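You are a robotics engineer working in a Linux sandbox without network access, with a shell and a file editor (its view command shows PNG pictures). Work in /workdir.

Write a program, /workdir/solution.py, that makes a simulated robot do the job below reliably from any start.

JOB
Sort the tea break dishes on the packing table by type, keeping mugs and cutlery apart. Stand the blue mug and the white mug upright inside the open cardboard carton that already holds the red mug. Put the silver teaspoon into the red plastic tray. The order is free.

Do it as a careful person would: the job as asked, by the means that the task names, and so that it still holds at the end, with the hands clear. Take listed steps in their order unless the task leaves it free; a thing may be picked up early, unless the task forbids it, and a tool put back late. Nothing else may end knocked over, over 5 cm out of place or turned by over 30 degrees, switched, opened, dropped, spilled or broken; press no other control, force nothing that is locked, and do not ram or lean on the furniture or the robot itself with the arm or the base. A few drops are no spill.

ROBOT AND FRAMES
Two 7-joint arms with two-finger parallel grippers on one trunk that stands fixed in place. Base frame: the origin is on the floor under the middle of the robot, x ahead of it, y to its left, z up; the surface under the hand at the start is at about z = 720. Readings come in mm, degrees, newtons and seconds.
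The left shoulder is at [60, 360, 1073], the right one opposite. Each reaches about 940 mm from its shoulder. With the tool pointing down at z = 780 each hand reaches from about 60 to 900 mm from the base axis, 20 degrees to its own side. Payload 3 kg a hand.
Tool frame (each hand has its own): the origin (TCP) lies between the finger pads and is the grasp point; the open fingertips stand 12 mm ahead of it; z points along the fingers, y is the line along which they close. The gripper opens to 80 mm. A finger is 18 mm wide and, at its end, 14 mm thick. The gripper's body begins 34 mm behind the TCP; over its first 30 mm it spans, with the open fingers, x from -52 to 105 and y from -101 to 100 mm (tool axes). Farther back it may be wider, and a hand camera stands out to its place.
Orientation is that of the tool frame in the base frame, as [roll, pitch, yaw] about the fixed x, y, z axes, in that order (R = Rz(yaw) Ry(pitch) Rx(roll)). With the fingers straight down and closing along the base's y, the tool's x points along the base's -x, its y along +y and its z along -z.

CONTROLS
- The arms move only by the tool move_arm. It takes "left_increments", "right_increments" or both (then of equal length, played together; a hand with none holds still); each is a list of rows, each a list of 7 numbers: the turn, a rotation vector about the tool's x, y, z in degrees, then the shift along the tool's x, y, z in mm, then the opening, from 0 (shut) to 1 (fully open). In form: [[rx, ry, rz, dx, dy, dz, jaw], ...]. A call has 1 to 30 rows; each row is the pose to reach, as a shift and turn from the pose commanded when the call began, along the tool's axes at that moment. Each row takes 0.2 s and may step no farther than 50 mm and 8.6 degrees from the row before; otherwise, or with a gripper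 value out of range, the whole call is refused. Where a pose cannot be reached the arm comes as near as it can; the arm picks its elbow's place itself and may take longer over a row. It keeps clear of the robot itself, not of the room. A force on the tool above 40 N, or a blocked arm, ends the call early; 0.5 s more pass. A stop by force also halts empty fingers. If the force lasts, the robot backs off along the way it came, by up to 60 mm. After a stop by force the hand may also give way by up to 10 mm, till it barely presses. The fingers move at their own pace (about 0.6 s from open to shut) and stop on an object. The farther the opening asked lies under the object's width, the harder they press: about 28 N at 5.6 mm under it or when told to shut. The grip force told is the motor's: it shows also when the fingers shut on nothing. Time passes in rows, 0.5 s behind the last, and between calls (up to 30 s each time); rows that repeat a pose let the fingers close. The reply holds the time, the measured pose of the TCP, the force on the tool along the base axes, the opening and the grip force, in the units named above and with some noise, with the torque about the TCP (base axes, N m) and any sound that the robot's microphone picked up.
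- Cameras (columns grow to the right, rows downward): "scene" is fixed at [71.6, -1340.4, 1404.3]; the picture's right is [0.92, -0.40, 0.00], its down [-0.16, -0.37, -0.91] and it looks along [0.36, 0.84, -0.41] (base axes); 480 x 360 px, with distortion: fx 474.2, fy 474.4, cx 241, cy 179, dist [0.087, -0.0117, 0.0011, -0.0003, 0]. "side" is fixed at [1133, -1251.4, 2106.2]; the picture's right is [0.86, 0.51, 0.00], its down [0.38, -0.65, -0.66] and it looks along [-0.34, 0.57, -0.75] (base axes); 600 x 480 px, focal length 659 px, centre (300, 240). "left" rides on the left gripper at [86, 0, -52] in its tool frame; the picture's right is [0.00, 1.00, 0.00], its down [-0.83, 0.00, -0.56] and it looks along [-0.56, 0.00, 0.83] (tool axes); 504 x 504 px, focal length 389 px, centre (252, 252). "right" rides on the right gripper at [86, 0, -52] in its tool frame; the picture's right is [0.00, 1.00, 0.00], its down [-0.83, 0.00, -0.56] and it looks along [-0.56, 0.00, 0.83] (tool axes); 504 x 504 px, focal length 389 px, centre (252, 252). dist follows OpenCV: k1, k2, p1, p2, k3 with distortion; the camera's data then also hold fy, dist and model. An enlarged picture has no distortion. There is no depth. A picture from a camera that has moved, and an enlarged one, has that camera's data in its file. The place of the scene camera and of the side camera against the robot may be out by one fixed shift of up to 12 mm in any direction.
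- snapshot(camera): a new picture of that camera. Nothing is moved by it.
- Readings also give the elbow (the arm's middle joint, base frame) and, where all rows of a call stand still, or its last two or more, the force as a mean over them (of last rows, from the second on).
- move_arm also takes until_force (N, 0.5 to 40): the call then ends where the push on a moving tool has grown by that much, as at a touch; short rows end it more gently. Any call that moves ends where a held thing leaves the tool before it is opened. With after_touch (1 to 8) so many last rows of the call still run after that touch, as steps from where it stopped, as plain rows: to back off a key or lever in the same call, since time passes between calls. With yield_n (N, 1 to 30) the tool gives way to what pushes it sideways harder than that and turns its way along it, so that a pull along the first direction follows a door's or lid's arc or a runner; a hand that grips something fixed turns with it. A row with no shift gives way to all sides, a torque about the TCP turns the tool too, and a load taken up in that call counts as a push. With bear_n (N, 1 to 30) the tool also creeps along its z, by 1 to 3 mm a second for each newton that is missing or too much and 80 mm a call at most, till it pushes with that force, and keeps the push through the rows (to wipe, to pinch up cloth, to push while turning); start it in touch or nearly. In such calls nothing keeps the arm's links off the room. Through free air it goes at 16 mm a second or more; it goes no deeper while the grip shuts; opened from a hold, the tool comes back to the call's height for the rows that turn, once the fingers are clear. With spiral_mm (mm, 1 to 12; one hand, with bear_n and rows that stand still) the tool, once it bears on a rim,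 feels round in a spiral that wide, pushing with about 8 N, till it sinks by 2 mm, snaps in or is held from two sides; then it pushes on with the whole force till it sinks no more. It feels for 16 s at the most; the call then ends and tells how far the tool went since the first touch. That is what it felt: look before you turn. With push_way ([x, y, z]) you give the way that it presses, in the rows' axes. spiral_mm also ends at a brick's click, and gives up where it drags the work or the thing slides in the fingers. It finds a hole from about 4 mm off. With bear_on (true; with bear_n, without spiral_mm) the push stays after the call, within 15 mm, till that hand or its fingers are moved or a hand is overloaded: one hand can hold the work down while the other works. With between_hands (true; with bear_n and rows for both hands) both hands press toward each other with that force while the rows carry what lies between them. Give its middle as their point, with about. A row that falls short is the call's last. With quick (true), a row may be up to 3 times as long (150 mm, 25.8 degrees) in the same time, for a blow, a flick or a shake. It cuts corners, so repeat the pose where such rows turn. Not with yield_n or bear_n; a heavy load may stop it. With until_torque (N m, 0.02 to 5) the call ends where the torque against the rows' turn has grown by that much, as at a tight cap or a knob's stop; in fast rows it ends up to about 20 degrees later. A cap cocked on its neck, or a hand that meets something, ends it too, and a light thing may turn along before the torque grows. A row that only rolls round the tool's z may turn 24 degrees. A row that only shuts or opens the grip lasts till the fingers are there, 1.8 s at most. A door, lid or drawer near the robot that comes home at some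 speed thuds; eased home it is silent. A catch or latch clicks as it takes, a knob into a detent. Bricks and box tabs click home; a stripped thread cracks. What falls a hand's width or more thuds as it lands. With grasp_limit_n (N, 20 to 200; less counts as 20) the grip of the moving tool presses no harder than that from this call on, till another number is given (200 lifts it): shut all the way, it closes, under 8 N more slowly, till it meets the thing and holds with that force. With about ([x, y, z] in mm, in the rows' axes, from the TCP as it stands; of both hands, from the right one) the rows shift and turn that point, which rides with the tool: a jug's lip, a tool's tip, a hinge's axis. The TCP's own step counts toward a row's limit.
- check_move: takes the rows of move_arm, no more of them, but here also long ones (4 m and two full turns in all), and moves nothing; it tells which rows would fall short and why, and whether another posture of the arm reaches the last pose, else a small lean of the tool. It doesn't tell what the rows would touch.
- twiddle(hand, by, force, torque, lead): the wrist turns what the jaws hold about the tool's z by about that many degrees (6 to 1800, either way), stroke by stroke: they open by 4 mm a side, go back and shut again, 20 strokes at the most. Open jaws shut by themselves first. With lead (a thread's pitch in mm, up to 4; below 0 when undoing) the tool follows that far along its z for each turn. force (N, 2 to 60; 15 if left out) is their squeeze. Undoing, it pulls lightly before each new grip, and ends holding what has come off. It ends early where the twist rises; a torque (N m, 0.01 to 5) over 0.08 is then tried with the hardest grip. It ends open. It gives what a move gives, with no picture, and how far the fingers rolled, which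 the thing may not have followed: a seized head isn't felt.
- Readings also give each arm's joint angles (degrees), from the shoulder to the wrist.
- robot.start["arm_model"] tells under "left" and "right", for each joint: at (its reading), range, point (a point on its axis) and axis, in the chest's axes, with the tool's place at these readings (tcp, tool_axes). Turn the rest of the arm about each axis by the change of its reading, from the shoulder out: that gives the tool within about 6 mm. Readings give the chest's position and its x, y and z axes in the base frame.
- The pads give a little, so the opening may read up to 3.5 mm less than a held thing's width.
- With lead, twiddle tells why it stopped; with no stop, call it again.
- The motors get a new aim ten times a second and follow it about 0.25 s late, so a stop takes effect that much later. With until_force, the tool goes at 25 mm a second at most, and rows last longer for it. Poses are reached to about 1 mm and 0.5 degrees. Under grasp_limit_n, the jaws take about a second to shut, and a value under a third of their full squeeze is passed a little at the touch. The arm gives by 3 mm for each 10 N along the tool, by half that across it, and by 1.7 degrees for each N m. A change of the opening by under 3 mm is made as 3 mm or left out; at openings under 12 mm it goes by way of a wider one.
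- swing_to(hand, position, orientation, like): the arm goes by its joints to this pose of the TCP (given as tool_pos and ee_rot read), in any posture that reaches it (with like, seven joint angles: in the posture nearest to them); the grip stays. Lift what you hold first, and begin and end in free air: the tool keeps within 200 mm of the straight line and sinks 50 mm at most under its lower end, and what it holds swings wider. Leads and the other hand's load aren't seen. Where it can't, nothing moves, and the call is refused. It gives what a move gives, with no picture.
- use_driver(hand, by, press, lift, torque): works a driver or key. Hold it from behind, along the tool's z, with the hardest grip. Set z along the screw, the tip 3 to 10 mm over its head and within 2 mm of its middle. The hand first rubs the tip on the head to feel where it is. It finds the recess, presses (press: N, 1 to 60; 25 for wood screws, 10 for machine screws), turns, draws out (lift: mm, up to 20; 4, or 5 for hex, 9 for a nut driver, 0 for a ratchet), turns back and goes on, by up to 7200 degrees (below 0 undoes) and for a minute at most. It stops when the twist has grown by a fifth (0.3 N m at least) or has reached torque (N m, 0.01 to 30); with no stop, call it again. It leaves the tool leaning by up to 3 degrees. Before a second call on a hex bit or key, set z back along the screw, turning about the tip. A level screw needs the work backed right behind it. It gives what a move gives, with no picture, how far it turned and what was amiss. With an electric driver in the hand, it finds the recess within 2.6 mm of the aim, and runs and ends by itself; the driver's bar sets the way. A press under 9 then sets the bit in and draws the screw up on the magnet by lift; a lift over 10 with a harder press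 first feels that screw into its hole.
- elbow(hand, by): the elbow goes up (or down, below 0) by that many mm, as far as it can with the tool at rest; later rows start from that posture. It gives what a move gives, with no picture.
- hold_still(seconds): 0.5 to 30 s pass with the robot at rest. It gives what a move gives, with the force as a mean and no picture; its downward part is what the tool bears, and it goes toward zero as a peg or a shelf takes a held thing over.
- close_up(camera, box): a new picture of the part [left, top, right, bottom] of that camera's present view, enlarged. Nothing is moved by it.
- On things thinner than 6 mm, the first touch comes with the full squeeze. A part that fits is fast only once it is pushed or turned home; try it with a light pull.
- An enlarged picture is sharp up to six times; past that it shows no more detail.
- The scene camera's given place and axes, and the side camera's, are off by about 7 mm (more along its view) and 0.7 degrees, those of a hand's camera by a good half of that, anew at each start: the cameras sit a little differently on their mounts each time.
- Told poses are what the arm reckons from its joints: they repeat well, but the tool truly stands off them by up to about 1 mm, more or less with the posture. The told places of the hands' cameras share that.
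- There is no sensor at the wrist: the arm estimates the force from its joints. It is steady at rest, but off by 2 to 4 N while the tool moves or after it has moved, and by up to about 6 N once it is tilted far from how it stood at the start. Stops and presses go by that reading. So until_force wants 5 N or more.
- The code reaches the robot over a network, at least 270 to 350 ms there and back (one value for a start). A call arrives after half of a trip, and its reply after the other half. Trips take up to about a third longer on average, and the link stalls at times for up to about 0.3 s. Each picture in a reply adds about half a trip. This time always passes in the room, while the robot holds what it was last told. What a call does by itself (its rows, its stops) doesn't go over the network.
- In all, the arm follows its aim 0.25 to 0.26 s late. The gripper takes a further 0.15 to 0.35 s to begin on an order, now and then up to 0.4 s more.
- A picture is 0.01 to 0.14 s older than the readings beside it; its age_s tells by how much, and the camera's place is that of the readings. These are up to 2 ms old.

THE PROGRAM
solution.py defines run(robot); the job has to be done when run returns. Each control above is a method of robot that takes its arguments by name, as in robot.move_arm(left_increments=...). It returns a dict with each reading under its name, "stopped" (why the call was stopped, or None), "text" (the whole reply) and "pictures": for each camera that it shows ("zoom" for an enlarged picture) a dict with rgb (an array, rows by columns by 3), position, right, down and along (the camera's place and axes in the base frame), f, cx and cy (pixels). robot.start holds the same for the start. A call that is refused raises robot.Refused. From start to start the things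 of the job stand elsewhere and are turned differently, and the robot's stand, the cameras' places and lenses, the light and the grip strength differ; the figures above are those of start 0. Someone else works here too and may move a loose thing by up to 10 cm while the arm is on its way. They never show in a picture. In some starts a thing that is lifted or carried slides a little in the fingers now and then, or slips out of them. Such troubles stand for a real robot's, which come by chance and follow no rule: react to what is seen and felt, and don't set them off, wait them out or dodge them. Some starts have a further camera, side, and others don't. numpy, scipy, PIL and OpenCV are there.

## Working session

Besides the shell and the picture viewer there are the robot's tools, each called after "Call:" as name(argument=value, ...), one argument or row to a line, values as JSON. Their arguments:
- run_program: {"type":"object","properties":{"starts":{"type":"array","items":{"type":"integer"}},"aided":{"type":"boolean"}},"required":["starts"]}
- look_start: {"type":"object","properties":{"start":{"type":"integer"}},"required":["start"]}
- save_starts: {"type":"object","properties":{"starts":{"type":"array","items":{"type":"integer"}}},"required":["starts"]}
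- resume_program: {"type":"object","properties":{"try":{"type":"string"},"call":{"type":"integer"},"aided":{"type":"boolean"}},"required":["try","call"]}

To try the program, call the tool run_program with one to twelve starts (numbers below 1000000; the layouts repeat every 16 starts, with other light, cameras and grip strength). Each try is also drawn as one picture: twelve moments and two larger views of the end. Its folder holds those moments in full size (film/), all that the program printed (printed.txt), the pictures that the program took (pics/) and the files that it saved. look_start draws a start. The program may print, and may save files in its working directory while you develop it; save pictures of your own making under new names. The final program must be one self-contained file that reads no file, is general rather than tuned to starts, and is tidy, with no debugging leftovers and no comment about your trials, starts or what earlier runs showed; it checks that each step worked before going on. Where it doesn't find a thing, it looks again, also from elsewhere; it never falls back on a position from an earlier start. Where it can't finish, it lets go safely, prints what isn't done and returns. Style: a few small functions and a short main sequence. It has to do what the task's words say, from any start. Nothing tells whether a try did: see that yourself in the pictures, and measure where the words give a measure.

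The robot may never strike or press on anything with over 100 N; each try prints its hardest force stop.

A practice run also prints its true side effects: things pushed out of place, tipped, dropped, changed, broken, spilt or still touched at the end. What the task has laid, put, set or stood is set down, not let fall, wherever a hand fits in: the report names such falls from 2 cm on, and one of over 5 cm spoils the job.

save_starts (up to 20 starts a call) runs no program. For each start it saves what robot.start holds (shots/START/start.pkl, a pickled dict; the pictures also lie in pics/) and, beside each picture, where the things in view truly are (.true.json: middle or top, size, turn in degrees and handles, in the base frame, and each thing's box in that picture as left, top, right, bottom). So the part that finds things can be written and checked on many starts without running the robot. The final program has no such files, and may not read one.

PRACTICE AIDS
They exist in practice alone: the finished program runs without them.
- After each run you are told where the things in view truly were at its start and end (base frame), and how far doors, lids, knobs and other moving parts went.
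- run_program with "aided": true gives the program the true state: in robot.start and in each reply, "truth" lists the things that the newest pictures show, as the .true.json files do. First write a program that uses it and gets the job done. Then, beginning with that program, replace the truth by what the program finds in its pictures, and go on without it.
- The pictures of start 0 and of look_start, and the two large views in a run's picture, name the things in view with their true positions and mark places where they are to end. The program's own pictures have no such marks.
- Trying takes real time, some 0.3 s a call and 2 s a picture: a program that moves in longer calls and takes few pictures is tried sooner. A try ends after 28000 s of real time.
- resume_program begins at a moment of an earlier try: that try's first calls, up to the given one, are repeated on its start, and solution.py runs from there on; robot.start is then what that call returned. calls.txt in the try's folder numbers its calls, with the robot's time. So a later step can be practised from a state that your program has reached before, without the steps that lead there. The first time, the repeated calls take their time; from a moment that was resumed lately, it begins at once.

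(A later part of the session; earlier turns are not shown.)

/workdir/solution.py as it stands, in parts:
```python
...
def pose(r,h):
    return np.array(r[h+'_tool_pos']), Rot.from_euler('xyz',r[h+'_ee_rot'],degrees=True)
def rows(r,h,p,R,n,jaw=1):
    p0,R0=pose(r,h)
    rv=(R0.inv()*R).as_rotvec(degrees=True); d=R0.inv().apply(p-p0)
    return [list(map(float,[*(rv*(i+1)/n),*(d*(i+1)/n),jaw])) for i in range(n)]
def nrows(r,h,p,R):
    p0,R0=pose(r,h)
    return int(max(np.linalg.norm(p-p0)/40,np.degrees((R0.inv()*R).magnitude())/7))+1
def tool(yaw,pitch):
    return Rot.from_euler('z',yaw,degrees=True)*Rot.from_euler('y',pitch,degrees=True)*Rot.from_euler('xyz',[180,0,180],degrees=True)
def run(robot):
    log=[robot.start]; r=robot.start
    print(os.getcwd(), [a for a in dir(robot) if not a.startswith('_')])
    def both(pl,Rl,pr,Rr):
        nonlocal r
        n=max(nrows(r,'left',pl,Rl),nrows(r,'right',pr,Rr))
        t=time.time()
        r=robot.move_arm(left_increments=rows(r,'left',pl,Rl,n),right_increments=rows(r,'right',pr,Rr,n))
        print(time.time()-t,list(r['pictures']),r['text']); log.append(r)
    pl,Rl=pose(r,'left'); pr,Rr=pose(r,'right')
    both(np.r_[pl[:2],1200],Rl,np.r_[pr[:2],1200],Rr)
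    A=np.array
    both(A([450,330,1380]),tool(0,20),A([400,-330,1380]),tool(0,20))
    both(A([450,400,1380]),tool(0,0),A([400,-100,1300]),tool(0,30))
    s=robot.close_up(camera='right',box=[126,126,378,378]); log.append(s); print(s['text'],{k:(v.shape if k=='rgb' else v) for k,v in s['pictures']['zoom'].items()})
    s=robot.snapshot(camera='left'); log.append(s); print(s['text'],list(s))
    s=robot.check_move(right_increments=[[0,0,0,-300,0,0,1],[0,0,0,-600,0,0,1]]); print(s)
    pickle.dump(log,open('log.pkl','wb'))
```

```bash
cd /workdir; ls -R runs/002_start0 | head -60; cut -c1-260 runs/002_start0/printed.txt | head -50; cat runs/002_start0/calls.txt | cut -c1-200
```

```text
runs/002_start0:
calls.txt
film
film.png
log.pkl
pics
printed.txt
solution.py

runs/002_start0/film:
00_0s.png
01_0s.png
02_0s.png
03_7s.png
04_7s.png
05_7s.png
06_7s.png
07_7s.png
08_7s.png
09_8s.png
10_8s.png
11_8s.png

runs/002_start0/pics:
000_left.json
000_left.png
000_right.json
000_right.png
000_scene.json
000_scene.png
000_side.json
000_side.png
005_zoom.json
005_zoom.png
006_left.json
006_left.png
/workdir/runs/002_start0 ['Refused', 'start']
1.717158555984497 [] t: 2.0
left_tool_pos: [656.8, 175.8, 1200.9]
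left_ee_rot: [-180.0, 0.2, -180.0]
left_force: [-0.7, -0.3, 0.4]
left_torque: [0.06, -0.03, -0.11]
left_grip_width: 80.1
left_gripper_force: 0.0
left_joint angles: [11.5, 11.9, 6.6, 84.1, -1.4, 83.9, 18.0]
left_elbow: [199.8, 321.9, 1365.1]
right_tool_pos: [527.3, -341.4, 1199.5]
right_ee_rot: [180.0, 0.0, 180.0]
right_force: [-0.2, -1.1, 0.2]
right_torque: [0.11, -0.25, 0.01]
right_grip_width: 80.1
right_gripper_force: 0.0
right_joint angles: [1.9, -17.0, 0.3, 118.0, 0.1, 78.9, 2.2]
right_elbow: [47.0, -360.1, 1399.0]
left joints allow a turn about the tool's z of: [230.0, -100.0]
right joints allow a turn about the tool's z of: [120.0, -220.0]
chest position: [0.1, -0.1, 1073.1]
chest axes: [[1.0, 0.0, -0.0002], [0.0, 1.0, 0.0], [0.0002, 0.0, 1.0]]
2.2352492809295654 [] t: 4.6
left_tool_pos: [450.3, 330.1, 1379.0]
left_ee_rot: [-180.0, -20.1, 180.0]
left_force: [0.2, -0.1, 0.8]
left_torque: [0.01, -0.02, -0.21]
left_grip_width: 80.1
left_gripper_force: 0.1
left_joint angles: [3.8, -6.6, -0.3, 76.8, 1.6, 129.8, 4.4]
left_elbow: [106.0, 356.9, 1396.0]
right_tool_pos: [400.4, -329.4, 1380.0]
right_ee_rot: [-179.9, -19.8, -179.9]
right_force: [2.0, 1.2, -0.8]
right_torque: [-0.08, 0.08, 0.03]
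right_grip_width: 80.1
right_gripper_force: 0.0
right_joint angles: [2.5, -15.7, 1.2, 86.3, 1.9, 129.1, 4.4]
right_elbow: [54.0, -359.1, 1399.9]
left joints allow a turn about the tool's z of: [210.0, -110.0]
right joints allow a turn about the tool's z of: [120.0, -220.0]
chest position: [0.1, 0.0, 1073.1]
chest axes: [[1.0, 0.0001, -0.0003], [-0.0001, 1.0, -0.0001], [0.0003, 0.0001, 1.0]]
1.9271674156188965 [] t: 6.9
left_tool_pos: [450.0, 399.0, 1380.7]
left_ee_rot: [180.0, -0.3, 179.8]
left_force: [-0.2, -0.8, 1.6]
left_torque: [0.05, 0.19, -0.18]
left_grip_width: 80.1
left_gripper_force: 0.1
1 2.0 s move_arm
2 4.6 s move_arm
3 6.9 s move_arm
4 7.2 s close_up
5 7.6 s snapshot
6 8.1 s check_move
```

```bash
cd /workdir; python3 - <<'E'
s=open('solution.py').read()
s=s[:s.index('def run')]+'''
def run(robot):
    log=[robot.start]; r=robot.start; pics={}
    def both(pl,Rl,pr,Rr):
        nonlocal r
        n=max(nrows(r,'left',pl,Rl),nrows(r,'right',pr,Rr))
        r=robot.move_arm(left_increments=rows(r,'left',pl,Rl,n),right_increments=rows(r,'right',pr,Rr,n))
        log.append(r)
    def snap(name,c):
        s=robot.snapshot(camera=c); pics[name]=s['pictures'][c]; log.append({'truth':s.get('truth')})
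    pl,Rl=pose(r,'left'); pr,Rr=pose(r,'right')
    both(np.r_[pl[:2],1200],Rl,np.r_[pr[:2],1200],Rr)
    A=np.array
    both(A([430,330,1400]),tool(0,15),A([430,-400,1400]),tool(0,15))
    snap('L1','left'); snap('R1','right')
    both(A([570,420,1400]),tool(0,25),A([450,-120,1350]),tool(0,25))
    snap('L2','left'); snap('R2','right')
    both(A([430,100,1400]),tool(0,15),A([570,-330,1350]),tool(0,30))
    snap('L3','left'); snap('R3','right'); snap('S','scene')
    pickle.dump((log,pics),open('log.pkl','wb'))
'''
open('solution.py','w').write(s)
E
```

```text
(no output)
```

Call:
run_program(
  starts=[0,1,2,3],
  aided=true,
)

```text
start 0: the program ran to its end; ended at 13 s after 11 calls; force stops 0; side effects: none; picture: runs/003_start0/film.png
truly, at the start (base frame, mm): mug middle [392.0, -235.0, 767.0], turned -36.0 degrees; open carton top [570.0, 308.0, 724.0], turned -98.0 degrees; mug middle [615.0, -240.0, 767.0], turned -27.0 degrees; teaspoon middle [562.0, 6.0, 727.0], turned 45.0 degrees; reject tray top [563.0, -469.0, 724.0], turned 57.0 degrees; wide carton second end flap middle [533.0, 47.0, 941.0], turned to 135.3 degrees (shut 0.0, open 120.0); wide carton second long flap middle [791.0, 277.0, 904.0], turned to 170.7 degrees (shut 0.0, open 120.0); wide carton middle [570.0, 308.0, 805.0], turned -98.0 degrees; shallow carton first long flap middle [780.0, -353.0, 897.0], turned to 160.6 degrees (shut 0.0, open 120.0); wide carton first long flap middle [383.0, 334.0, 957.0], turned to 120.1 degrees (shut 0.0, open 120.0); mug middle [636.0, 402.0, 771.0], turned -90.0 degrees; reject tray middle [563.0, -469.0, 755.0], turned 57.0 degrees; wide carton first end flap middle [607.0, 569.0, 941.0], turned to 135.3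 degrees (shut 0.0, open 120.0)
truly, at the end (base frame, mm): mug middle [392.0, -235.0, 767.0], turned -36.0 degrees; open carton top [570.0, 308.0, 724.0], turned -98.0 degrees; mug middle [615.0, -240.0, 767.0], turned -27.0 degrees; teaspoon middle [562.0, 6.0, 727.0], turned 45.0 degrees; reject tray top [563.0, -469.0, 724.0], turned 57.0 degrees
truly, parts that move: wide carton second end flap turns from 0 (shut) to 120 (open) degrees: 135.3 at the start, 135.3 to 135.3 on the way, 135.3 at the end; wide carton second long flap turns from 0 (shut) to 120 (open) degrees: 170.7 at the start, 170.7 to 170.7 on the way, 170.7 at the end; shallow carton first long flap turns from 0 (shut) to 120 (open) degrees: 160.6 at the start, 160.6 to 160.6 on the way, 160.6 at the end; wide carton first long flap turns from 0 (shut) to 120 (open) degrees: 120.1 at the start, 120.1 to 120.1 on the way, 120.1 at the end; wide carton first end flap turns from 0 (shut) to 120 (open) degrees: 135.3 at the start, 135.3 to 135.3 on the way, 135.3 at the end

start 1: the program ran to its end; ended at 13 s after 11 calls; force stops 0; side effects: none; picture: runs/003_start1/film.png
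truly, at the start (base frame, mm): mug middle [461.0, -44.0, 767.0], turned 156.0 degrees; open carton top [570.0, 395.0, 724.0], turned -98.0 degrees; mug middle [608.0, -120.0, 767.0], turned 0.0 degrees; teaspoon middle [350.0, 85.0, 727.0], turned -90.0 degrees; reject tray top [400.0, -456.0, 724.0], turned 125.0 degrees; wide carton second end flap middle [533.0, 133.0, 941.0], turned to 135.3 degrees (shut 0.0, open 120.0); wide carton second long flap middle [791.0, 364.0, 904.0], turned to 170.7 degrees (shut 0.0, open 120.0); shallow carton first long flap middle [780.0, -266.0, 897.0], turned to 160.6 degrees (shut 0.0, open 120.0); wide carton middle [570.0, 395.0, 805.0], turned -98.0 degrees; wide carton first long flap middle [383.0, 421.0, 957.0], turned to 120.1 degrees (shut 0.0, open 120.0); mug middle [636.0, 489.0, 771.0], turned -90.0 degrees; reject tray middle [400.0, -456.0, 755.0], turned 125.0 degrees; shallow carton first end flap middle [1023.0, -21.0, 905.0], turned to 150.4 degrees (shut 0.0, open 120.0)
truly, at the end (base frame, mm): mug middle [461.0, -44.0, 767.0], turned 156.0 degrees; open carton top [570.0, 395.0, 724.0], turned -98.0 degrees; mug middle [608.0, -120.0, 767.0], turned 0.0 degrees; teaspoon middle [350.0, 85.0, 727.0], turned -90.0 degrees; reject tray top [400.0, -456.0, 724.0], turned 125.0 degrees
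truly, parts that move: wide carton second end flap turns from 0 (shut) to 120 (open) degrees: 135.3 at the start, 135.3 to 135.3 on the way, 135.3 at the end; wide carton second long flap turns from 0 (shut) to 120 (open) degrees: 170.7 at the start, 170.7 to 170.7 on the way, 170.7 at the end; shallow carton first long flap turns from 0 (shut) to 120 (open) degrees: 160.6 at the start, 160.6 to 160.6 on the way, 160.6 at the end; wide carton first long flap turns from 0 (shut) to 120 (open) degrees: 120.1 at the start, 120.1 to 120.1 on the way, 120.1 at the end; shallow carton first end flap turns from 0 (shut) to 120 (open) degrees: 150.4 at the start, 150.4 to 150.4 on the way, 150.4 at the end

start 2: the program ran to its end; ended at 13 s after 11 calls; force stops 0; side effects: none; picture: runs/003_start2/film.png
truly, at the start (base frame, mm): mug middle [353.0, -196.0, 767.0], turned 20.0 degrees; open carton top [647.0, 280.0, 724.0], turned -98.0 degrees; mug middle [567.0, -66.0, 767.0], turned -117.0 degrees; teaspoon middle [400.0, -87.0, 727.0], turned 170.0 degrees; reject tray top [494.0, -623.0, 724.0], turned 74.0 degrees; wide carton second end flap middle [610.0, 19.0, 941.0], turned to 135.3 degrees (shut 0.0, open 120.0); wide carton first long flap middle [460.0, 306.0, 957.0], turned to 120.1 degrees (shut 0.0, open 120.0); wide carton middle [647.0, 280.0, 805.0], turned -98.0 degrees; reject tray middle [494.0, -623.0, 755.0], turned 74.0 degrees; shallow carton first long flap middle [857.0, -381.0, 897.0], turned to 160.6 degrees (shut 0.0, open 120.0); wide carton second long flap middle [868.0, 249.0, 904.0], turned to 170.7 degrees (shut 0.0, open 120.0)
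truly, at the end (base frame, mm): mug middle [353.0, -196.0, 767.0], turned 20.0 degrees; open carton top [647.0, 280.0, 724.0], turned -98.0 degrees; mug middle [567.0, -66.0, 767.0], turned -117.0 degrees; teaspoon middle [400.0, -87.0, 727.0], turned 170.0 degrees; reject tray top [494.0, -623.0, 724.0], turned 74.0 degrees
truly, parts that move: wide carton second end flap turns from 0 (shut) to 120 (open) degrees: 135.3 at the start, 135.3 to 135.3 on the way, 135.3 at the end; wide carton first long flap turns from 0 (shut) to 120 (open) degrees: 120.1 at the start, 120.1 to 120.1 on the way, 120.1 at the end; shallow carton first long flap turns from 0 (shut) to 120 (open) degrees: 160.6 at the start, 160.6 to 160.6 on the way, 160.6 at the end; wide carton second long flap turns from 0 (shut) to 120 (open) degrees: 170.7 at the start, 170.7 to 170.7 on the way, 170.7 at the end

start 3: the program ran to its end; ended at 14 s after 11 calls; force stops 0; side effects: none; picture: runs/003_start3/film.png
truly, at the start (base frame, mm): mug middle [294.0, -232.0, 767.0], turned -121.0 degrees; open carton top [520.0, 241.0, 724.0], turned -98.0 degrees; mug middle [549.0, -116.0, 767.0], turned -58.0 degrees; teaspoon middle [418.0, -176.0, 727.0], turned -118.0 degrees; reject tray top [537.0, -421.0, 724.0], turned -85.0 degrees; wide carton second end flap middle [483.0, -21.0, 941.0], turned to 135.3 degrees (shut 0.0, open 120.0); wide carton second long flap middle [741.0, 210.0, 904.0], turned to 170.7 degrees (shut 0.0, open 120.0); wide carton first long flap middle [333.0, 267.0, 957.0], turned to 120.1 degrees (shut 0.0, open 120.0); reject tray middle [537.0, -421.0, 755.0], turned -85.0 degrees; wide carton middle [520.0, 241.0, 805.0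], turned -98.0 degrees; shallow carton first long flap middle [730.0, -420.0, 897.0], turned to 160.6 degrees (shut 0.0, open 120.0); mug middle [586.0, 335.0, 771.0], turned -90.0 degrees; wide carton first end flap middle [557.0, 502.0, 941.0], turned to 135.3 degrees (shut 0.0, open 120.0)
truly, at the end (base frame, mm): mug middle [294.0, -232.0, 767.0], turned -121.0 degrees; open carton top [520.0, 241.0, 724.0], turned -98.0 degrees; mug middle [549.0, -116.0, 767.0], turned -58.0 degrees; teaspoon middle [418.0, -176.0, 727.0], turned -118.0 degrees; reject tray top [537.0, -421.0, 724.0], turned -85.0 degrees
truly, parts that move: wide carton second end flap turns from 0 (shut) to 120 (open) degrees: 135.3 at the start, 135.3 to 135.3 on the way, 135.3 at the end; wide carton second long flap turns from 0 (shut) to 120 (open) degrees: 170.7 at the start, 170.7 to 170.7 on the way, 170.7 at the end; wide carton first long flap turns from 0 (shut) to 120 (open) degrees: 120.1 at the start, 120.1 to 120.1 on the way, 120.1 at the end; shallow carton first long flap turns from 0 (shut) to 120 (open) degrees: 160.6 at the start, 160.6 to 160.6 on the way, 160.6 at the end; wide carton first end flap turns from 0 (shut) to 120 (open) degrees: 135.3 at the start, 135.3 to 135.3 on the way, 135.3 at the end
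```

```bash
cd /workdir; cat > tmp/mont.py <<'E'
import sys,pickle,numpy as np
from PIL import Image
def mont(ims,cols,out,scale=1):
    h=max(i.shape[0] for i in ims); w=max(i.shape[1] for i in ims)
    rows=(len(ims)+cols-1)//cols
    M=np.zeros((rows*h,cols*w,3),np.uint8)
    for k,i in enumerate(ims):
        if i.ndim==2: i=np.dstack([i]*3)
        M[k//cols*h:k//cols*h+i.shape[0],k%cols*w:k%cols*w+i.shape[1]]=i
    im=Image.fromarray(M)
    if scale!=1: im=im.resize((int(im.width*scale),int(im.height*scale)),Image.LANCZOS)
    im.save(out)
E
python3 -c "
import sys; sys.path.insert(0,'tmp')
from mont import *
log,p=pickle.load(open('runs/003_start0/log.pkl','rb'))
mont([p[k]['rgb'] for k in ['L1','L2','L3','R1','R2','R3']],3,'tmp/a.png')"
```

```text
(no output)
```

View /workdir/tmp/a.png

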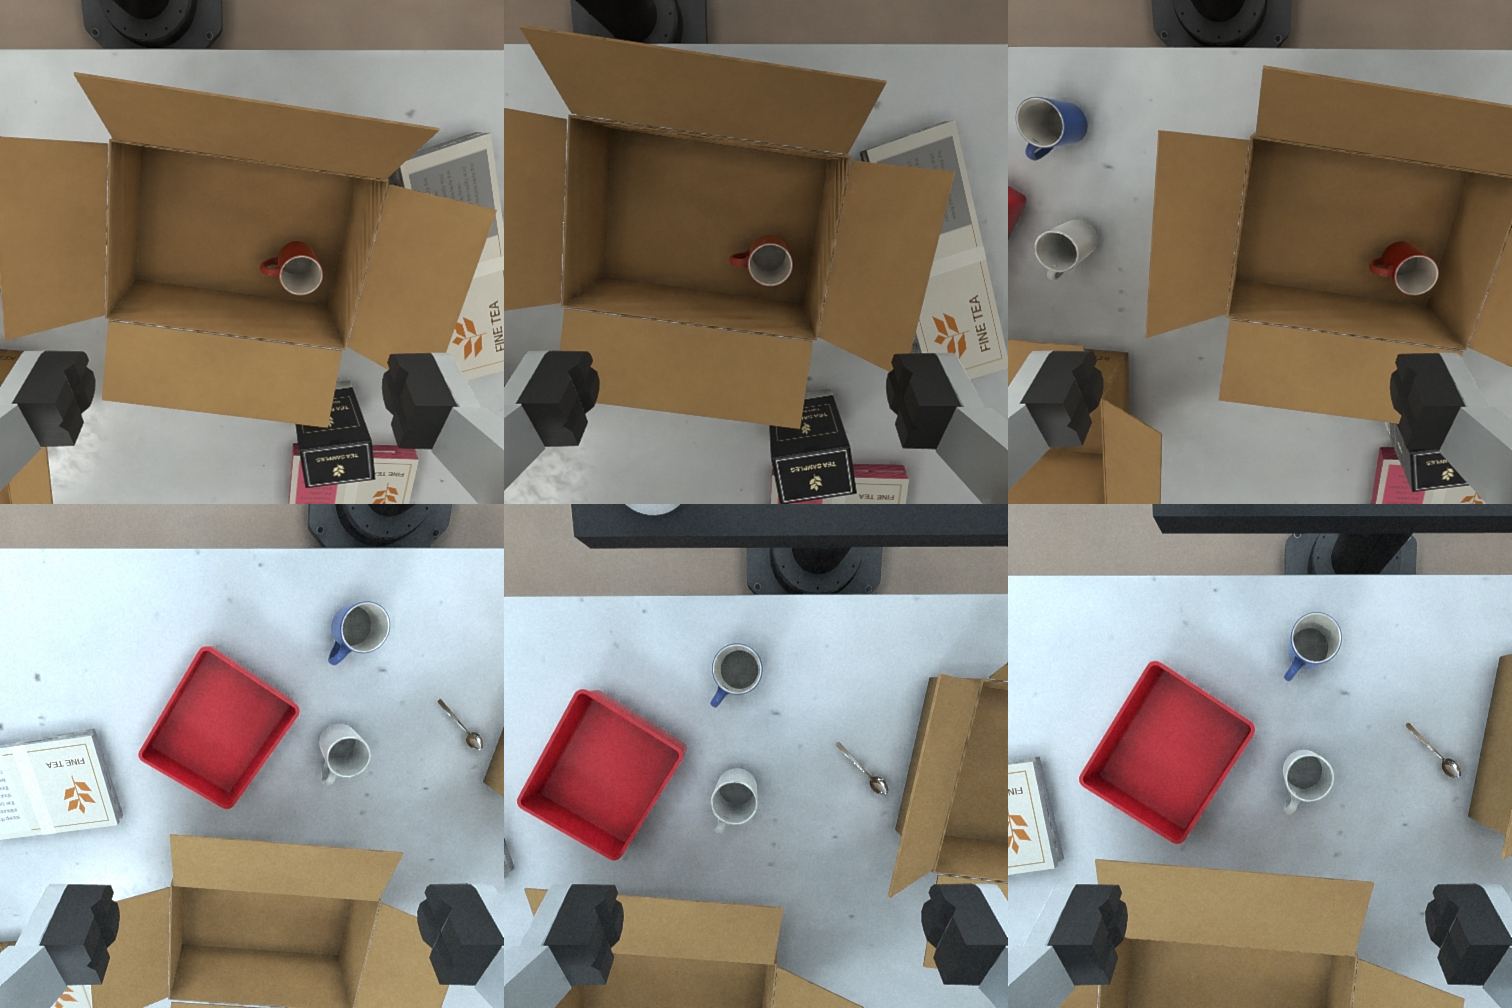

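Call:
run_program(
  starts=[4,5,6,7,8,9,10,11,12,13,14,15],
  aided=true,
)

```text
start 4: the program ran to its end; ended at 13 s after 11 calls; force stops 0; side effects: none; picture: runs/004_start4/film.png
truly, at the start (base frame, mm): mug middle [362.0, -108.0, 767.0], turned 1.0 degrees; open carton top [520.0, 440.0, 724.0], turned -98.0 degrees; mug middle [470.0, 30.0, 767.0], turned -159.0 degrees; teaspoon middle [300.0, 130.0, 727.0], turned -90.0 degrees; reject tray top [540.0, -464.0, 724.0], turned 34.0 degrees; wide carton second end flap middle [483.0, 178.0, 941.0], turned to 135.3 degrees (shut 0.0, open 120.0); wide carton first long flap middle [333.0, 466.0, 957.0], turned to 120.1 degrees (shut 0.0, open 120.0); shallow carton first long flap middle [730.0, -221.0, 897.0], turned to 160.6 degrees (shut 0.0, open 120.0); wide carton middle [520.0, 440.0, 805.0], turned -98.0 degrees; wide carton second long flap middle [741.0, 409.0, 904.0], turned to 170.7 degrees (shut 0.0, open 120.0); reject tray middle [540.0, -464.0, 755.0], turned 34.0 degrees; mug middle [586.0, 534.0, 771.0], turned -90.0 degrees
truly, at the end (base frame, mm): mug middle [362.0, -108.0, 767.0], turned 1.0 degrees; open carton top [520.0, 440.0, 724.0], turned -98.0 degrees; mug middle [470.0, 30.0, 767.0], turned -159.0 degrees; teaspoon middle [300.0, 130.0, 727.0], turned -90.0 degrees; reject tray top [540.0, -464.0, 724.0], turned 34.0 degrees
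truly, parts that move: wide carton second end flap turns from 0 (shut) to 120 (open) degrees: 135.3 at the start, 135.3 to 135.3 on the way, 135.3 at the end; wide carton first long flap turns from 0 (shut) to 120 (open) degrees: 120.1 at the start, 120.1 to 120.1 on the way, 120.1 at the end; shallow carton first long flap turns from 0 (shut) to 120 (open) degrees: 160.6 at the start, 160.6 to 160.6 on the way, 160.6 at the end; wide carton second long flap turns from 0 (shut) to 120 (open) degrees: 170.7 at the start, 170.7 to 170.7 on the way, 170.7 at the end

start 5: the program ran to its end; ended at 12 s after 11 calls; force stops 0; side effects: none; picture: runs/004_start5/film.png
truly, at the start (base frame, mm): mug middle [407.0, -37.0, 767.0], turned 96.0 degrees; open carton top [520.0, 292.0, 724.0], turned -98.0 degrees; mug middle [515.0, -230.0, 767.0], turned 134.0 degrees; teaspoon middle [310.0, -110.0, 727.0], turned 94.0 degrees; reject tray top [359.0, -475.0, 724.0], turned -1.0 degrees; wide carton second end flap middle [483.0, 31.0, 941.0], turned to 135.3 degrees (shut 0.0, open 120.0); wide carton first long flap middle [333.0, 318.0, 957.0], turned to 120.1 degrees (shut 0.0, open 120.0); shallow carton first long flap middle [730.0, -369.0, 897.0], turned to 160.6 degrees (shut 0.0, open 120.0); reject tray middle [359.0, -475.0, 755.0], turned -1.0 degrees; wide carton middle [520.0, 292.0, 805.0], turned -98.0 degrees; wide carton second long flap middle [741.0, 261.0, 904.0], turned to 170.7 degrees (shut 0.0, open 120.0)
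truly, at the end (base frame, mm): mug middle [407.0, -37.0, 767.0], turned 96.0 degrees; open carton top [520.0, 292.0, 724.0], turned -98.0 degrees; mug middle [515.0, -230.0, 767.0], turned 134.0 degrees; teaspoon middle [310.0, -110.0, 727.0], turned 94.0 degrees; reject tray top [359.0, -475.0, 724.0], turned -1.0 degrees
truly, parts that move: wide carton second end flap turns from 0 (shut) to 120 (open) degrees: 135.3 at the start, 135.3 to 135.3 on the way, 135.3 at the end; wide carton first long flap turns from 0 (shut) to 120 (open) degrees: 120.1 at the start, 120.1 to 120.1 on the way, 120.1 at the end; shallow carton first long flap turns from 0 (shut) to 120 (open) degrees: 160.6 at the start, 160.6 to 160.6 on the way, 160.6 at the end; wide carton second long flap turns from 0 (shut) to 120 (open) degrees: 170.7 at the start, 170.7 to 170.7 on the way, 170.7 at the end

start 6: the program ran to its end; ended at 13 s after 11 calls; force stops 0; side effects: none; picture: runs/004_start6/film.png
truly, at the start (base frame, mm): mug middle [408.0, -26.0, 767.0], turned 1.0 degrees; open carton top [620.0, 458.0, 724.0], turned -98.0 degrees; mug middle [553.0, -5.0, 767.0], turned -6.0 degrees; teaspoon middle [400.0, 148.0, 727.0], turned -90.0 degrees; reject tray top [493.0, -335.0, 724.0], turned 33.0 degrees; wide carton second end flap middle [583.0, 196.0, 941.0], turned to 135.3 degrees (shut 0.0, open 120.0); shallow carton first long flap middle [830.0, -203.0, 897.0], turned to 160.6 degrees (shut 0.0, open 120.0); wide carton second long flap middle [841.0, 427.0, 904.0], turned to 170.7 degrees (shut 0.0, open 120.0); wide carton middle [620.0, 458.0, 805.0], turned -98.0 degrees; wide carton first long flap middle [433.0, 484.0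, 957.0], turned to 120.1 degrees (shut 0.0, open 120.0); reject tray middle [493.0, -335.0, 755.0], turned 33.0 degrees; mug middle [686.0, 552.0, 771.0], turned -90.0 degrees; wide carton first end flap middle [657.0, 719.0, 941.0], turned to 135.3 degrees (shut 0.0, open 120.0)
truly, at the end (base frame, mm): mug middle [408.0, -26.0, 767.0], turned 1.0 degrees; open carton top [620.0, 458.0, 724.0], turned -98.0 degrees; mug middle [553.0, -5.0, 767.0], turned -6.0 degrees; teaspoon middle [400.0, 148.0, 727.0], turned -90.0 degrees; reject tray top [493.0, -335.0, 724.0], turned 33.0 degrees
truly, parts that move: wide carton second end flap turns from 0 (shut) to 120 (open) degrees: 135.3 at the start, 135.3 to 135.3 on the way, 135.3 at the end; shallow carton first long flap turns from 0 (shut) to 120 (open) degrees: 160.6 at the start, 160.6 to 160.6 on the way, 160.6 at the end; wide carton second long flap turns from 0 (shut) to 120 (open) degrees: 170.7 at the start, 170.7 to 170.7 on the way, 170.7 at the end; wide carton first long flap turns from 0 (shut) to 120 (open) degrees: 120.1 at the start, 120.1 to 120.1 on the way, 120.1 at the end; wide carton first end flap turns from 0 (shut) to 120 (open) degrees: 135.3 at the start, 135.3 to 135.3 on the way, 135.3 at the end

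start 7: the program ran to its end; ended at 14 s after 11 calls; force stops 0; side effects: none; picture: runs/004_start7/film.png
truly, at the start (base frame, mm): mug middle [330.0, -247.0, 767.0], turned -168.0 degrees; open carton top [570.0, 217.0, 724.0], turned -98.0 degrees; mug middle [508.0, -281.0, 767.0], turned -132.0 degrees; teaspoon middle [501.0, -130.0, 727.0], turned -156.0 degrees; reject tray top [615.0, -503.0, 724.0], turned 3.0 degrees; wide carton second end flap middle [533.0, -44.0, 941.0], turned to 135.3 degrees (shut 0.0, open 120.0); wide carton second long flap middle [791.0, 186.0, 904.0], turned to 170.7 degrees (shut 0.0, open 120.0); reject tray middle [615.0, -503.0, 755.0], turned 3.0 degrees; shallow carton first long flap middle [780.0, -444.0, 897.0], turned to 160.6 degrees (shut 0.0, open 120.0); wide carton middle [570.0, 217.0, 805.0], turned -98.0 degrees; wide carton first long flap middle [383.0, 243.0, 957.0], turned to 120.1 degrees (shut 0.0, open 120.0); shallow carton first end flap middle [1023.0, -199.0, 905.0], turned to 150.4 degrees (shut 0.0, open 120.0); mug middle [636.0, 311.0, 771.0], turned -90.0 degrees
truly, at the end (base frame, mm): mug middle [330.0, -247.0, 767.0], turned -168.0 degrees; open carton top [570.0, 217.0, 724.0], turned -98.0 degrees; mug middle [508.0, -281.0, 767.0], turned -132.0 degrees; teaspoon middle [501.0, -130.0, 727.0], turned -156.0 degrees; reject tray top [615.0, -503.0, 724.0], turned 3.0 degrees
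truly, parts that move: wide carton second end flap turns from 0 (shut) to 120 (open) degrees: 135.3 at the start, 135.3 to 135.3 on the way, 135.3 at the end; wide carton second long flap turns from 0 (shut) to 120 (open) degrees: 170.7 at the start, 170.7 to 170.7 on the way, 170.7 at the end; shallow carton first long flap turns from 0 (shut) to 120 (open) degrees: 160.6 at the start, 160.6 to 160.6 on the way, 160.6 at the end; wide carton first long flap turns from 0 (shut) to 120 (open) degrees: 120.1 at the start, 120.1 to 120.1 on the way, 120.1 at the end; shallow carton first end flap turns from 0 (shut) to 120 (open) degrees: 150.4 at the start, 150.4 to 150.4 on the way, 150.4 at the end

start 8: the program ran to its end; ended at 14 s after 11 calls; force stops 0; side effects: none; picture: runs/004_start8/film.png
truly, at the start (base frame, mm): mug middle [509.0, 37.0, 767.0], turned 155.0 degrees; open carton top [620.0, 433.0, 724.0], turned -98.0 degrees; mug middle [675.0, -18.0, 767.0], turned -56.0 degrees; teaspoon middle [400.0, 123.0, 727.0], turned -90.0 degrees; reject tray top [671.0, -287.0, 724.0], turned -107.0 degrees; wide carton second end flap middle [583.0, 171.0, 941.0], turned to 135.3 degrees (shut 0.0, open 120.0); wide carton first long flap middle [433.0, 459.0, 957.0], turned to 120.1 degrees (shut 0.0, open 120.0); shallow carton first long flap middle [830.0, -228.0, 897.0], turned to 160.6 degrees (shut 0.0, open 120.0); wide carton second long flap middle [841.0, 402.0, 904.0], turned to 170.7 degrees (shut 0.0, open 120.0); wide carton middle [620.0, 433.0, 805.0], turned -98.0 degrees; reject tray middle [671.0, -287.0, 755.0], turned -107.0 degrees; mug middle [686.0, 527.0, 771.0], turned -90.0 degrees; wide carton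 first end flap middle [657.0, 694.0, 941.0], turned to 135.3 degrees (shut 0.0, open 120.0)
truly, at the end (base frame, mm): mug middle [509.0, 37.0, 767.0], turned 155.0 degrees; open carton top [620.0, 433.0, 724.0], turned -98.0 degrees; mug middle [675.0, -18.0, 767.0], turned -56.0 degrees; teaspoon middle [400.0, 123.0, 727.0], turned -90.0 degrees; reject tray top [671.0, -287.0, 724.0], turned -107.0 degrees
truly, parts that move: wide carton second end flap turns from 0 (shut) to 120 (open) degrees: 135.3 at the start, 135.3 to 135.3 on the way, 135.3 at the end; wide carton first long flap turns from 0 (shut) to 120 (open) degrees: 120.1 at the start, 120.1 to 120.1 on the way, 120.1 at the end; shallow carton first long flap turns from 0 (shut) to 120 (open) degrees: 160.6 at the start, 160.6 to 160.6 on the way, 160.6 at the end; wide carton second long flap turns from 0 (shut) to 120 (open) degrees: 170.7 at the start, 170.7 to 170.7 on the way, 170.7 at the end; wide carton first end flap turns from 0 (shut) to 120 (open) degrees: 135.3 at the start, 135.3 to 135.3 on the way, 135.3 at the end

start 9: the program ran to its end; ended at 15 s after 11 calls; force stops 0; side effects: none; picture: runs/004_start9/film.png
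truly, at the start (base frame, mm): mug middle [384.0, 8.0, 767.0], turned 109.0 degrees; open carton top [570.0, 481.0, 724.0], turned -98.0 degrees; mug middle [538.0, 41.0, 767.0], turned -114.0 degrees; teaspoon middle [350.0, 171.0, 727.0], turned -90.0 degrees; reject tray top [548.0, -452.0, 724.0], turned -34.0 degrees; wide carton second end flap middle [533.0, 220.0, 941.0], turned to 135.3 degrees (shut 0.0, open 120.0); wide carton first long flap middle [383.0, 507.0, 957.0], turned to 120.1 degrees (shut 0.0, open 120.0); shallow carton first long flap middle [780.0, -180.0, 897.0], turned to 160.6 degrees (shut 0.0, open 120.0); wide carton middle [570.0, 481.0, 805.0], turned -98.0 degrees; wide carton second long flap middle [791.0, 450.0, 904.0], turned to 170.7 degrees (shut 0.0, open 120.0); reject tray middle [548.0, -452.0, 755.0], turned -34.0 degrees; mug middle [636.0, 575.0, 771.0], turned -90.0 degrees
truly, at the end (base frame, mm): mug middle [384.0, 8.0, 767.0], turned 109.0 degrees; open carton top [570.0, 481.0, 724.0], turned -98.0 degrees; mug middle [538.0, 41.0, 767.0], turned -114.0 degrees; teaspoon middle [350.0, 171.0, 727.0], turned -90.0 degrees; reject tray top [548.0, -452.0, 724.0], turned -34.0 degrees
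truly, parts that move: wide carton second end flap turns from 0 (shut) to 120 (open) degrees: 135.3 at the start, 135.3 to 135.3 on the way, 135.3 at the end; wide carton first long flap turns from 0 (shut) to 120 (open) degrees: 120.1 at the start, 120.1 to 120.1 on the way, 120.1 at the end; shallow carton first long flap turns from 0 (shut) to 120 (open) degrees: 160.6 at the start, 160.6 to 160.6 on the way, 160.6 at the end; wide carton second long flap turns from 0 (shut) to 120 (open) degrees: 170.7 at the start, 170.7 to 170.7 on the way, 170.7 at the end

start 10: the program ran to its end; ended at 14 s after 11 calls; force stops 0; side effects: none; picture: runs/004_start10/film.png
truly, at the start (base frame, mm): mug middle [335.0, -356.0, 767.0], turned 9.0 degrees; mug middle [530.0, -88.0, 767.0], turned 99.0 degrees; teaspoon middle [375.0, -106.0, 727.0], turned 38.0 degrees; reject tray top [321.0, -655.0, 724.0], turned -6.0 degrees; wide carton second end flap middle [483.0, -24.0, 941.0], turned to 135.3 degrees (shut 0.0, open 120.0); wide carton second long flap middle [741.0, 206.0, 904.0], turned to 170.7 degrees (shut 0.0, open 120.0); shallow carton first long flap middle [730.0, -424.0, 897.0], turned to 160.6 degrees (shut 0.0, open 120.0); reject tray middle [321.0, -655.0, 755.0], turned -6.0 degrees; wide carton middle [520.0, 237.0, 805.0], turned -98.0 degrees; shallow carton first end flap middle [973.0, -179.0, 905.0], turned to 150.4 degrees (shut 0.0, open 120.0); wide carton first long flap middle [333.0, 263.0, 957.0], turned to 120.1 degrees (shut 0.0, open 120.0); mug middle [586.0, 331.0, 771.0], turned -90.0 degrees
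truly, at the end (base frame, mm): mug middle [335.0, -356.0, 767.0], turned 9.0 degrees; open carton top [520.0, 237.0, 724.0], turned -98.0 degrees; mug middle [530.0, -88.0, 767.0], turned 99.0 degrees; teaspoon middle [375.0, -106.0, 727.0], turned 38.0 degrees; reject tray top [321.0, -655.0, 724.0], turned -6.0 degrees
truly, parts that move: wide carton second end flap turns from 0 (shut) to 120 (open) degrees: 135.3 at the start, 135.3 to 135.3 on the way, 135.3 at the end; wide carton second long flap turns from 0 (shut) to 120 (open) degrees: 170.7 at the start, 170.7 to 170.7 on the way, 170.7 at the end; shallow carton first long flap turns from 0 (shut) to 120 (open) degrees: 160.6 at the start, 160.6 to 160.6 on the way, 160.6 at the end; shallow carton first end flap turns from 0 (shut) to 120 (open) degrees: 150.4 at the start, 150.4 to 150.4 on the way, 150.4 at the end; wide carton first long flap turns from 0 (shut) to 120 (open) degrees: 120.1 at the start, 120.1 to 120.1 on the way, 120.1 at the end

start 11: the program ran to its end; ended at 15 s after 11 calls; force stops 0; side effects: none; picture: runs/004_start11/film.png
truly, at the start (base frame, mm): mug middle [504.0, -263.0, 767.0], turned -179.0 degrees; open carton top [635.0, 280.0, 724.0], turned -98.0 degrees; mug middle [691.0, -51.0, 767.0], turned 6.0 degrees; teaspoon middle [342.0, -57.0, 727.0], turned 85.0 degrees; reject tray top [632.0, -591.0, 724.0], turned -121.0 degrees; wide carton second end flap middle [598.0, 19.0, 941.0], turned to 135.3 degrees (shut 0.0, open 120.0); wide carton first long flap middle [448.0, 306.0, 957.0], turned to 120.1 degrees (shut 0.0, open 120.0); wide carton middle [635.0, 280.0, 805.0], turned -98.0 degrees; shallow carton first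 long flap middle [845.0, -381.0, 897.0], turned to 160.6 degrees (shut 0.0, open 120.0); wide carton second long flap middle [856.0, 249.0, 904.0], turned to 170.7 degrees (shut 0.0, open 120.0); reject tray middle [632.0, -591.0, 755.0], turned -121.0 degrees
truly, at the end (base frame, mm): mug middle [504.0, -263.0, 767.0], turned -179.0 degrees; open carton top [635.0, 280.0, 724.0], turned -98.0 degrees; mug middle [691.0, -51.0, 767.0], turned 6.0 degrees; teaspoon middle [342.0, -57.0, 727.0], turned 85.0 degrees; reject tray top [632.0, -591.0, 724.0], turned -121.0 degrees
truly, parts that move: wide carton second end flap turns from 0 (shut) to 120 (open) degrees: 135.3 at the start, 135.3 to 135.3 on the way, 135.3 at the end; wide carton first long flap turns from 0 (shut) to 120 (open) degrees: 120.1 at the start, 120.1 to 120.1 on the way, 120.1 at the end; shallow carton first long flap turns from 0 (shut) to 120 (open) degrees: 160.6 at the start, 160.6 to 160.6 on the way, 160.6 at the end; wide carton second long flap turns from 0 (shut) to 120 (open) degrees: 170.7 at the start, 170.7 to 170.7 on the way, 170.7 at the end

start 12: the program ran to its end; ended at 14 s after 11 calls; force stops 0; side effects: none; picture: runs/004_start12/film.png
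truly, at the start (base frame, mm): mug middle [383.0, -269.0, 767.0], turned 120.0 degrees; open carton top [570.0, 212.0, 724.0], turned -98.0 degrees; mug middle [529.0, -323.0, 767.0], turned 107.0 degrees; teaspoon middle [357.0, -123.0, 727.0], turned -39.0 degrees; reject tray top [494.0, -522.0, 724.0], turned 81.0 degrees; wide carton second end flap middle [533.0, -49.0, 941.0], turned to 135.3 degrees (shut 0.0, open 120.0); wide carton first long flap middle [383.0, 238.0, 957.0], turned to 120.1 degrees (shut 0.0, open 120.0); reject tray middle [494.0, -522.0, 755.0], turned 81.0 degrees; shallow carton first long flap middle [780.0, -449.0, 897.0], turned to 160.6 degrees (shut 0.0, open 120.0); wide carton middle [570.0, 212.0, 805.0], turned -98.0 degrees
truly, at the end (base frame, mm): mug middle [383.0, -269.0, 767.0], turned 120.0 degrees; open carton top [570.0, 212.0, 724.0], turned -98.0 degrees; mug middle [529.0, -323.0, 767.0], turned 107.0 degrees; teaspoon middle [357.0, -123.0, 727.0], turned -39.0 degrees; reject tray top [494.0, -522.0, 724.0], turned 81.0 degrees
truly, parts that move: wide carton second end flap turns from 0 (shut) to 120 (open) degrees: 135.3 at the start, 135.3 to 135.3 on the way, 135.3 at the end; wide carton first long flap turns from 0 (shut) to 120 (open) degrees: 120.1 at the start, 120.1 to 120.1 on the way, 120.1 at the end; shallow carton first long flap turns from 0 (shut) to 120 (open) degrees: 160.6 at the start, 160.6 to 160.6 on the way, 160.6 at the end

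start 13: the program ran to its end; ended at 15 s after 11 calls; force stops 0; side effects: none; picture: runs/004_start13/film.png
truly, at the start (base frame, mm): mug middle [327.0, -315.0, 767.0], turned -90.0 degrees; open carton top [520.0, 142.0, 724.0], turned -98.0 degrees; mug middle [549.0, -191.0, 767.0], turned 7.0 degrees; teaspoon middle [431.0, -269.0, 727.0], turned 99.0 degrees; reject tray top [422.0, -545.0, 724.0], turned -154.0 degrees; wide carton second end flap middle [483.0, -119.0, 941.0], turned to 135.3 degrees (shut 0.0, open 120.0); reject tray middle [422.0, -545.0, 755.0], turned -154.0 degrees; wide carton first long flap middle [333.0, 168.0, 957.0], turned to 120.1 degrees (shut 0.0, open 120.0); wide carton middle [520.0, 142.0, 805.0], turned -98.0 degrees; wide carton second long flap middle [741.0, 111.0, 904.0], turned to 170.7 degrees (shut 0.0, open 120.0); shallow carton first long flap middle [730.0, -519.0, 897.0], turned to 160.6 degrees (shut 0.0, open 120.0); mug middle [586.0, 236.0, 771.0], turned -90.0 degrees
truly, at the end (base frame, mm): mug middle [327.0, -315.0, 767.0], turned -90.0 degrees; open carton top [520.0, 142.0, 724.0], turned -98.0 degrees; mug middle [549.0, -191.0, 767.0], turned 7.0 degrees; teaspoon middle [431.0, -269.0, 727.0], turned 99.0 degrees; reject tray top [422.0, -545.0, 724.0], turned -154.0 degrees
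truly, parts that move: wide carton second end flap turns from 0 (shut) to 120 (open) degrees: 135.3 at the start, 135.3 to 135.3 on the way, 135.3 at the end; wide carton first long flap turns from 0 (shut) to 120 (open) degrees: 120.1 at the start, 120.1 to 120.1 on the way, 120.1 at the end; wide carton second long flap turns from 0 (shut) to 120 (open) degrees: 170.7 at the start, 170.7 to 170.7 on the way, 170.7 at the end; shallow carton first long flap turns from 0 (shut) to 120 (open) degrees: 160.6 at the start, 160.6 to 160.6 on the way, 160.6 at the end

start 14: the program ran to its end; ended at 14 s after 11 calls; force stops 0; side effects: none; picture: runs/004_start14/film.png
truly, at the start (base frame, mm): mug middle [415.0, -114.0, 767.0], turned 171.0 degrees; open carton top [727.0, 330.0, 724.0], turned -98.0 degrees; mug middle [642.0, 21.0, 767.0], turned -168.0 degrees; teaspoon middle [423.0, 46.0, 727.0], turned -27.0 degrees; reject tray top [515.0, -396.0, 724.0], turned -171.0 degrees; wide carton second end flap middle [690.0, 69.0, 941.0], turned to 135.3 degrees (shut 0.0, open 120.0); wide carton first long flap middle [540.0, 356.0, 957.0], turned to 120.1 degrees (shut 0.0, open 120.0); wide carton middle [727.0, 330.0, 805.0], turned -98.0 degrees; shallow carton first long flap middle [937.0, -331.0, 897.0], turned to 160.6 degrees (shut 0.0, open 120.0); wide carton second long flap middle [948.0, 299.0, 904.0], turned to 170.7 degrees (shut 0.0, open 120.0); reject tray middle [515.0, -396.0, 755.0], turned -171.0 degrees; mug middle [793.0, 424.0, 771.0], turned -90.0 degrees; wide carton first end flap middle [764.0, 591.0, 941.0], turned to 135.3 degrees (shut 0.0, open 120.0)
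truly, at the end (base frame, mm): mug middle [415.0, -114.0, 767.0], turned 171.0 degrees; open carton top [727.0, 330.0, 724.0], turned -98.0 degrees; mug middle [642.0, 21.0, 767.0], turned -168.0 degrees; teaspoon middle [423.0, 46.0, 727.0], turned -27.0 degrees; reject tray top [515.0, -396.0, 724.0], turned -171.0 degrees
truly, parts that move: wide carton second end flap turns from 0 (shut) to 120 (open) degrees: 135.3 at the start, 135.3 to 135.3 on the way, 135.3 at the end; wide carton first long flap turns from 0 (shut) to 120 (open) degrees: 120.1 at the start, 120.1 to 120.1 on the way, 120.1 at the end; shallow carton first long flap turns from 0 (shut) to 120 (open) degrees: 160.6 at the start, 160.6 to 160.6 on the way, 160.6 at the end; wide carton second long flap turns from 0 (shut) to 120 (open) degrees: 170.7 at the start, 170.7 to 170.7 on the way, 170.7 at the end; wide carton first end flap turns from 0 (shut) to 120 (open) degrees: 135.3 at the start, 135.3 to 135.3 on the way, 135.3 at the end

start 15: the program ran to its end; ended at 13 s after 11 calls; force stops 0; side effects: none; picture: runs/004_start15/film.png
truly, at the start (base frame, mm): mug middle [352.0, -89.0, 767.0], turned -75.0 degrees; open carton top [570.0, 376.0, 724.0], turned -98.0 degrees; mug middle [539.0, 5.0, 767.0], turned -47.0 degrees; teaspoon middle [374.0, 16.0, 727.0], turned -11.0 degrees; reject tray top [616.0, -444.0, 724.0], turned 55.0 degrees; wide carton second end flap middle [533.0, 114.0, 941.0], turned to 135.3 degrees (shut 0.0, open 120.0); wide carton first long flap middle [383.0, 402.0, 957.0], turned to 120.1 degrees (shut 0.0, open 120.0); wide carton middle [570.0, 376.0, 805.0], turned -98.0 degrees; wide carton second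 long flap middle [791.0, 345.0, 904.0], turned to 170.7 degrees (shut 0.0, open 120.0); shallow carton first long flap middle [780.0, -285.0, 897.0], turned to 160.6 degrees (shut 0.0, open 120.0); mug middle [636.0, 470.0, 771.0], turned -90.0 degrees; reject tray middle [616.0, -444.0, 755.0], turned 55.0 degrees; wide carton first end flap middle [607.0, 637.0, 941.0], turned to 135.3 degrees (shut 0.0, open 120.0)
truly, at the end (base frame, mm): mug middle [352.0, -89.0, 767.0], turned -75.0 degrees; open carton top [570.0, 376.0, 724.0], turned -98.0 degrees; mug middle [539.0, 5.0, 767.0], turned -47.0 degrees; teaspoon middle [374.0, 16.0, 727.0], turned -11.0 degrees; reject tray top [616.0, -444.0, 724.0], turned 55.0 degrees
truly, parts that move: wide carton second end flap turns from 0 (shut) to 120 (open) degrees: 135.3 at the start, 135.3 to 135.3 on the way, 135.3 at the end; wide carton first long flap turns from 0 (shut) to 120 (open) degrees: 120.1 at the start, 120.1 to 120.1 on the way, 120.1 at the end; wide carton second long flap turns from 0 (shut) to 120 (open) degrees: 170.7 at the start, 170.7 to 170.7 on the way, 170.7 at the end; shallow carton first long flap turns from 0 (shut) to 120 (open) degrees: 160.6 at the start, 160.6 to 160.6 on the way, 160.6 at the end; wide carton first end flap turns from 0 (shut) to 120 (open) degrees: 135.3 at the start, 135.3 to 135.3 on the way, 135.3 at the end
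```

```bash
cd /workdir; python3 - <<'E'
s=open('solution.py').read()
s=s[:s.index('def run')]+'''
def run(robot):
    log=[('start',robot.start)]; r=robot.start; pics={}
    def both(pl,Rl,pr,Rr):
        nonlocal r
        n=max(nrows(r,'left',pl,Rl),nrows(r,'right',pr,Rr))
        r=robot.move_arm(left_increments=rows(r,'left',pl,Rl,n),right_increments=rows(r,'right',pr,Rr,n))
        log.append((('both',n),r))
    def one(h,p,R,k=1):
        nonlocal r
        p=np.array(p,float)
        n=min(30,nrows(r,h,p,R)*k)
        r=robot.move_arm(**{h+'_increments':rows(r,h,p,R,n)})
        log.append(((h,n,p,R.as_matrix()),r))
    def snap(name,c):
        s=robot.snapshot(camera=c); pics[name]=(s['pictures'][c],r)
    def eul(R): return [float(v) for v in R.as_euler('xyz',degrees=True)]
    pl,Rl=pose(r,'left'); pr,Rr=pose(r,'right')
    both(np.r_[pl[:2],1200],Rl,np.r_[pr[:2],1200],Rr)
    A=np.array
    both(A([400,350,1250]),tool(0,0),A([450,-150,1200]),tool(0,0))
    one('left',[450,230,1230],tool(-90,-50))
    for yaw in (0,90,-60,-120):
        one('right',[450,-150,1200],tool(yaw,0)); snap(f'hand{yaw}','left')
    one('right',[450,-150,1200],tool(0,0))
    one('left',[400,500,1300],tool(0,0))
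    for p,y,pi in [([450,-350,1150],0,0),([450,0,1150],0,0),([450,200,1150],0,0),([450,200,1150],60,0),([450,-350,1150],0,0),([450,-350,1150],0,0),([300,-100,1150],-90,0),([300,-100,900],-90,0),([300,-100,1150],90,0),([300,-100,900],90,0),([300,-100,900],90,-25),([300,-100,1150],90,-25),([450,-350,1150],0,0)]:
        one('right',p,tool(y,pi))
    r=robot.elbow(hand='right',by=-60); log.append(('elbow',r))
    for p,y,pi in [([450,-350,1150],0,0),([450,-350,1100],0,0),([450,-350,950],0,0),([450,-150,1150],0,0),([450,-350,1150],0,0)]:
        one('right',p,tool(y,pi))
    for like in ([60,-20,-60,120,-20,70,0],[-50,-20,50,120,20,70,0]):
        r=robot.swing_to(hand='right',position=[450,-300,1150],orientation=eul(tool(0,0)),like=like); log.append((('swing',like),r))
        for p,y,pi in [([450,-300,1140],0,0),([450,-300,950],0,0),([450,-300,1150],0,0),([450,0,1150],0,0)]:
            one('right',p,tool(y,pi))
    for k,r in log: print(k if isinstance(k,str) else k[:2],r['t'],r['right_tool_pos'],r['right_joint angles'],r['right_elbow'],r['stopped'])
    pickle.dump((log,pics),open('log.pkl','wb'))
'''
open('solution.py','w').write(s)
E
```

```text
(no output)
```

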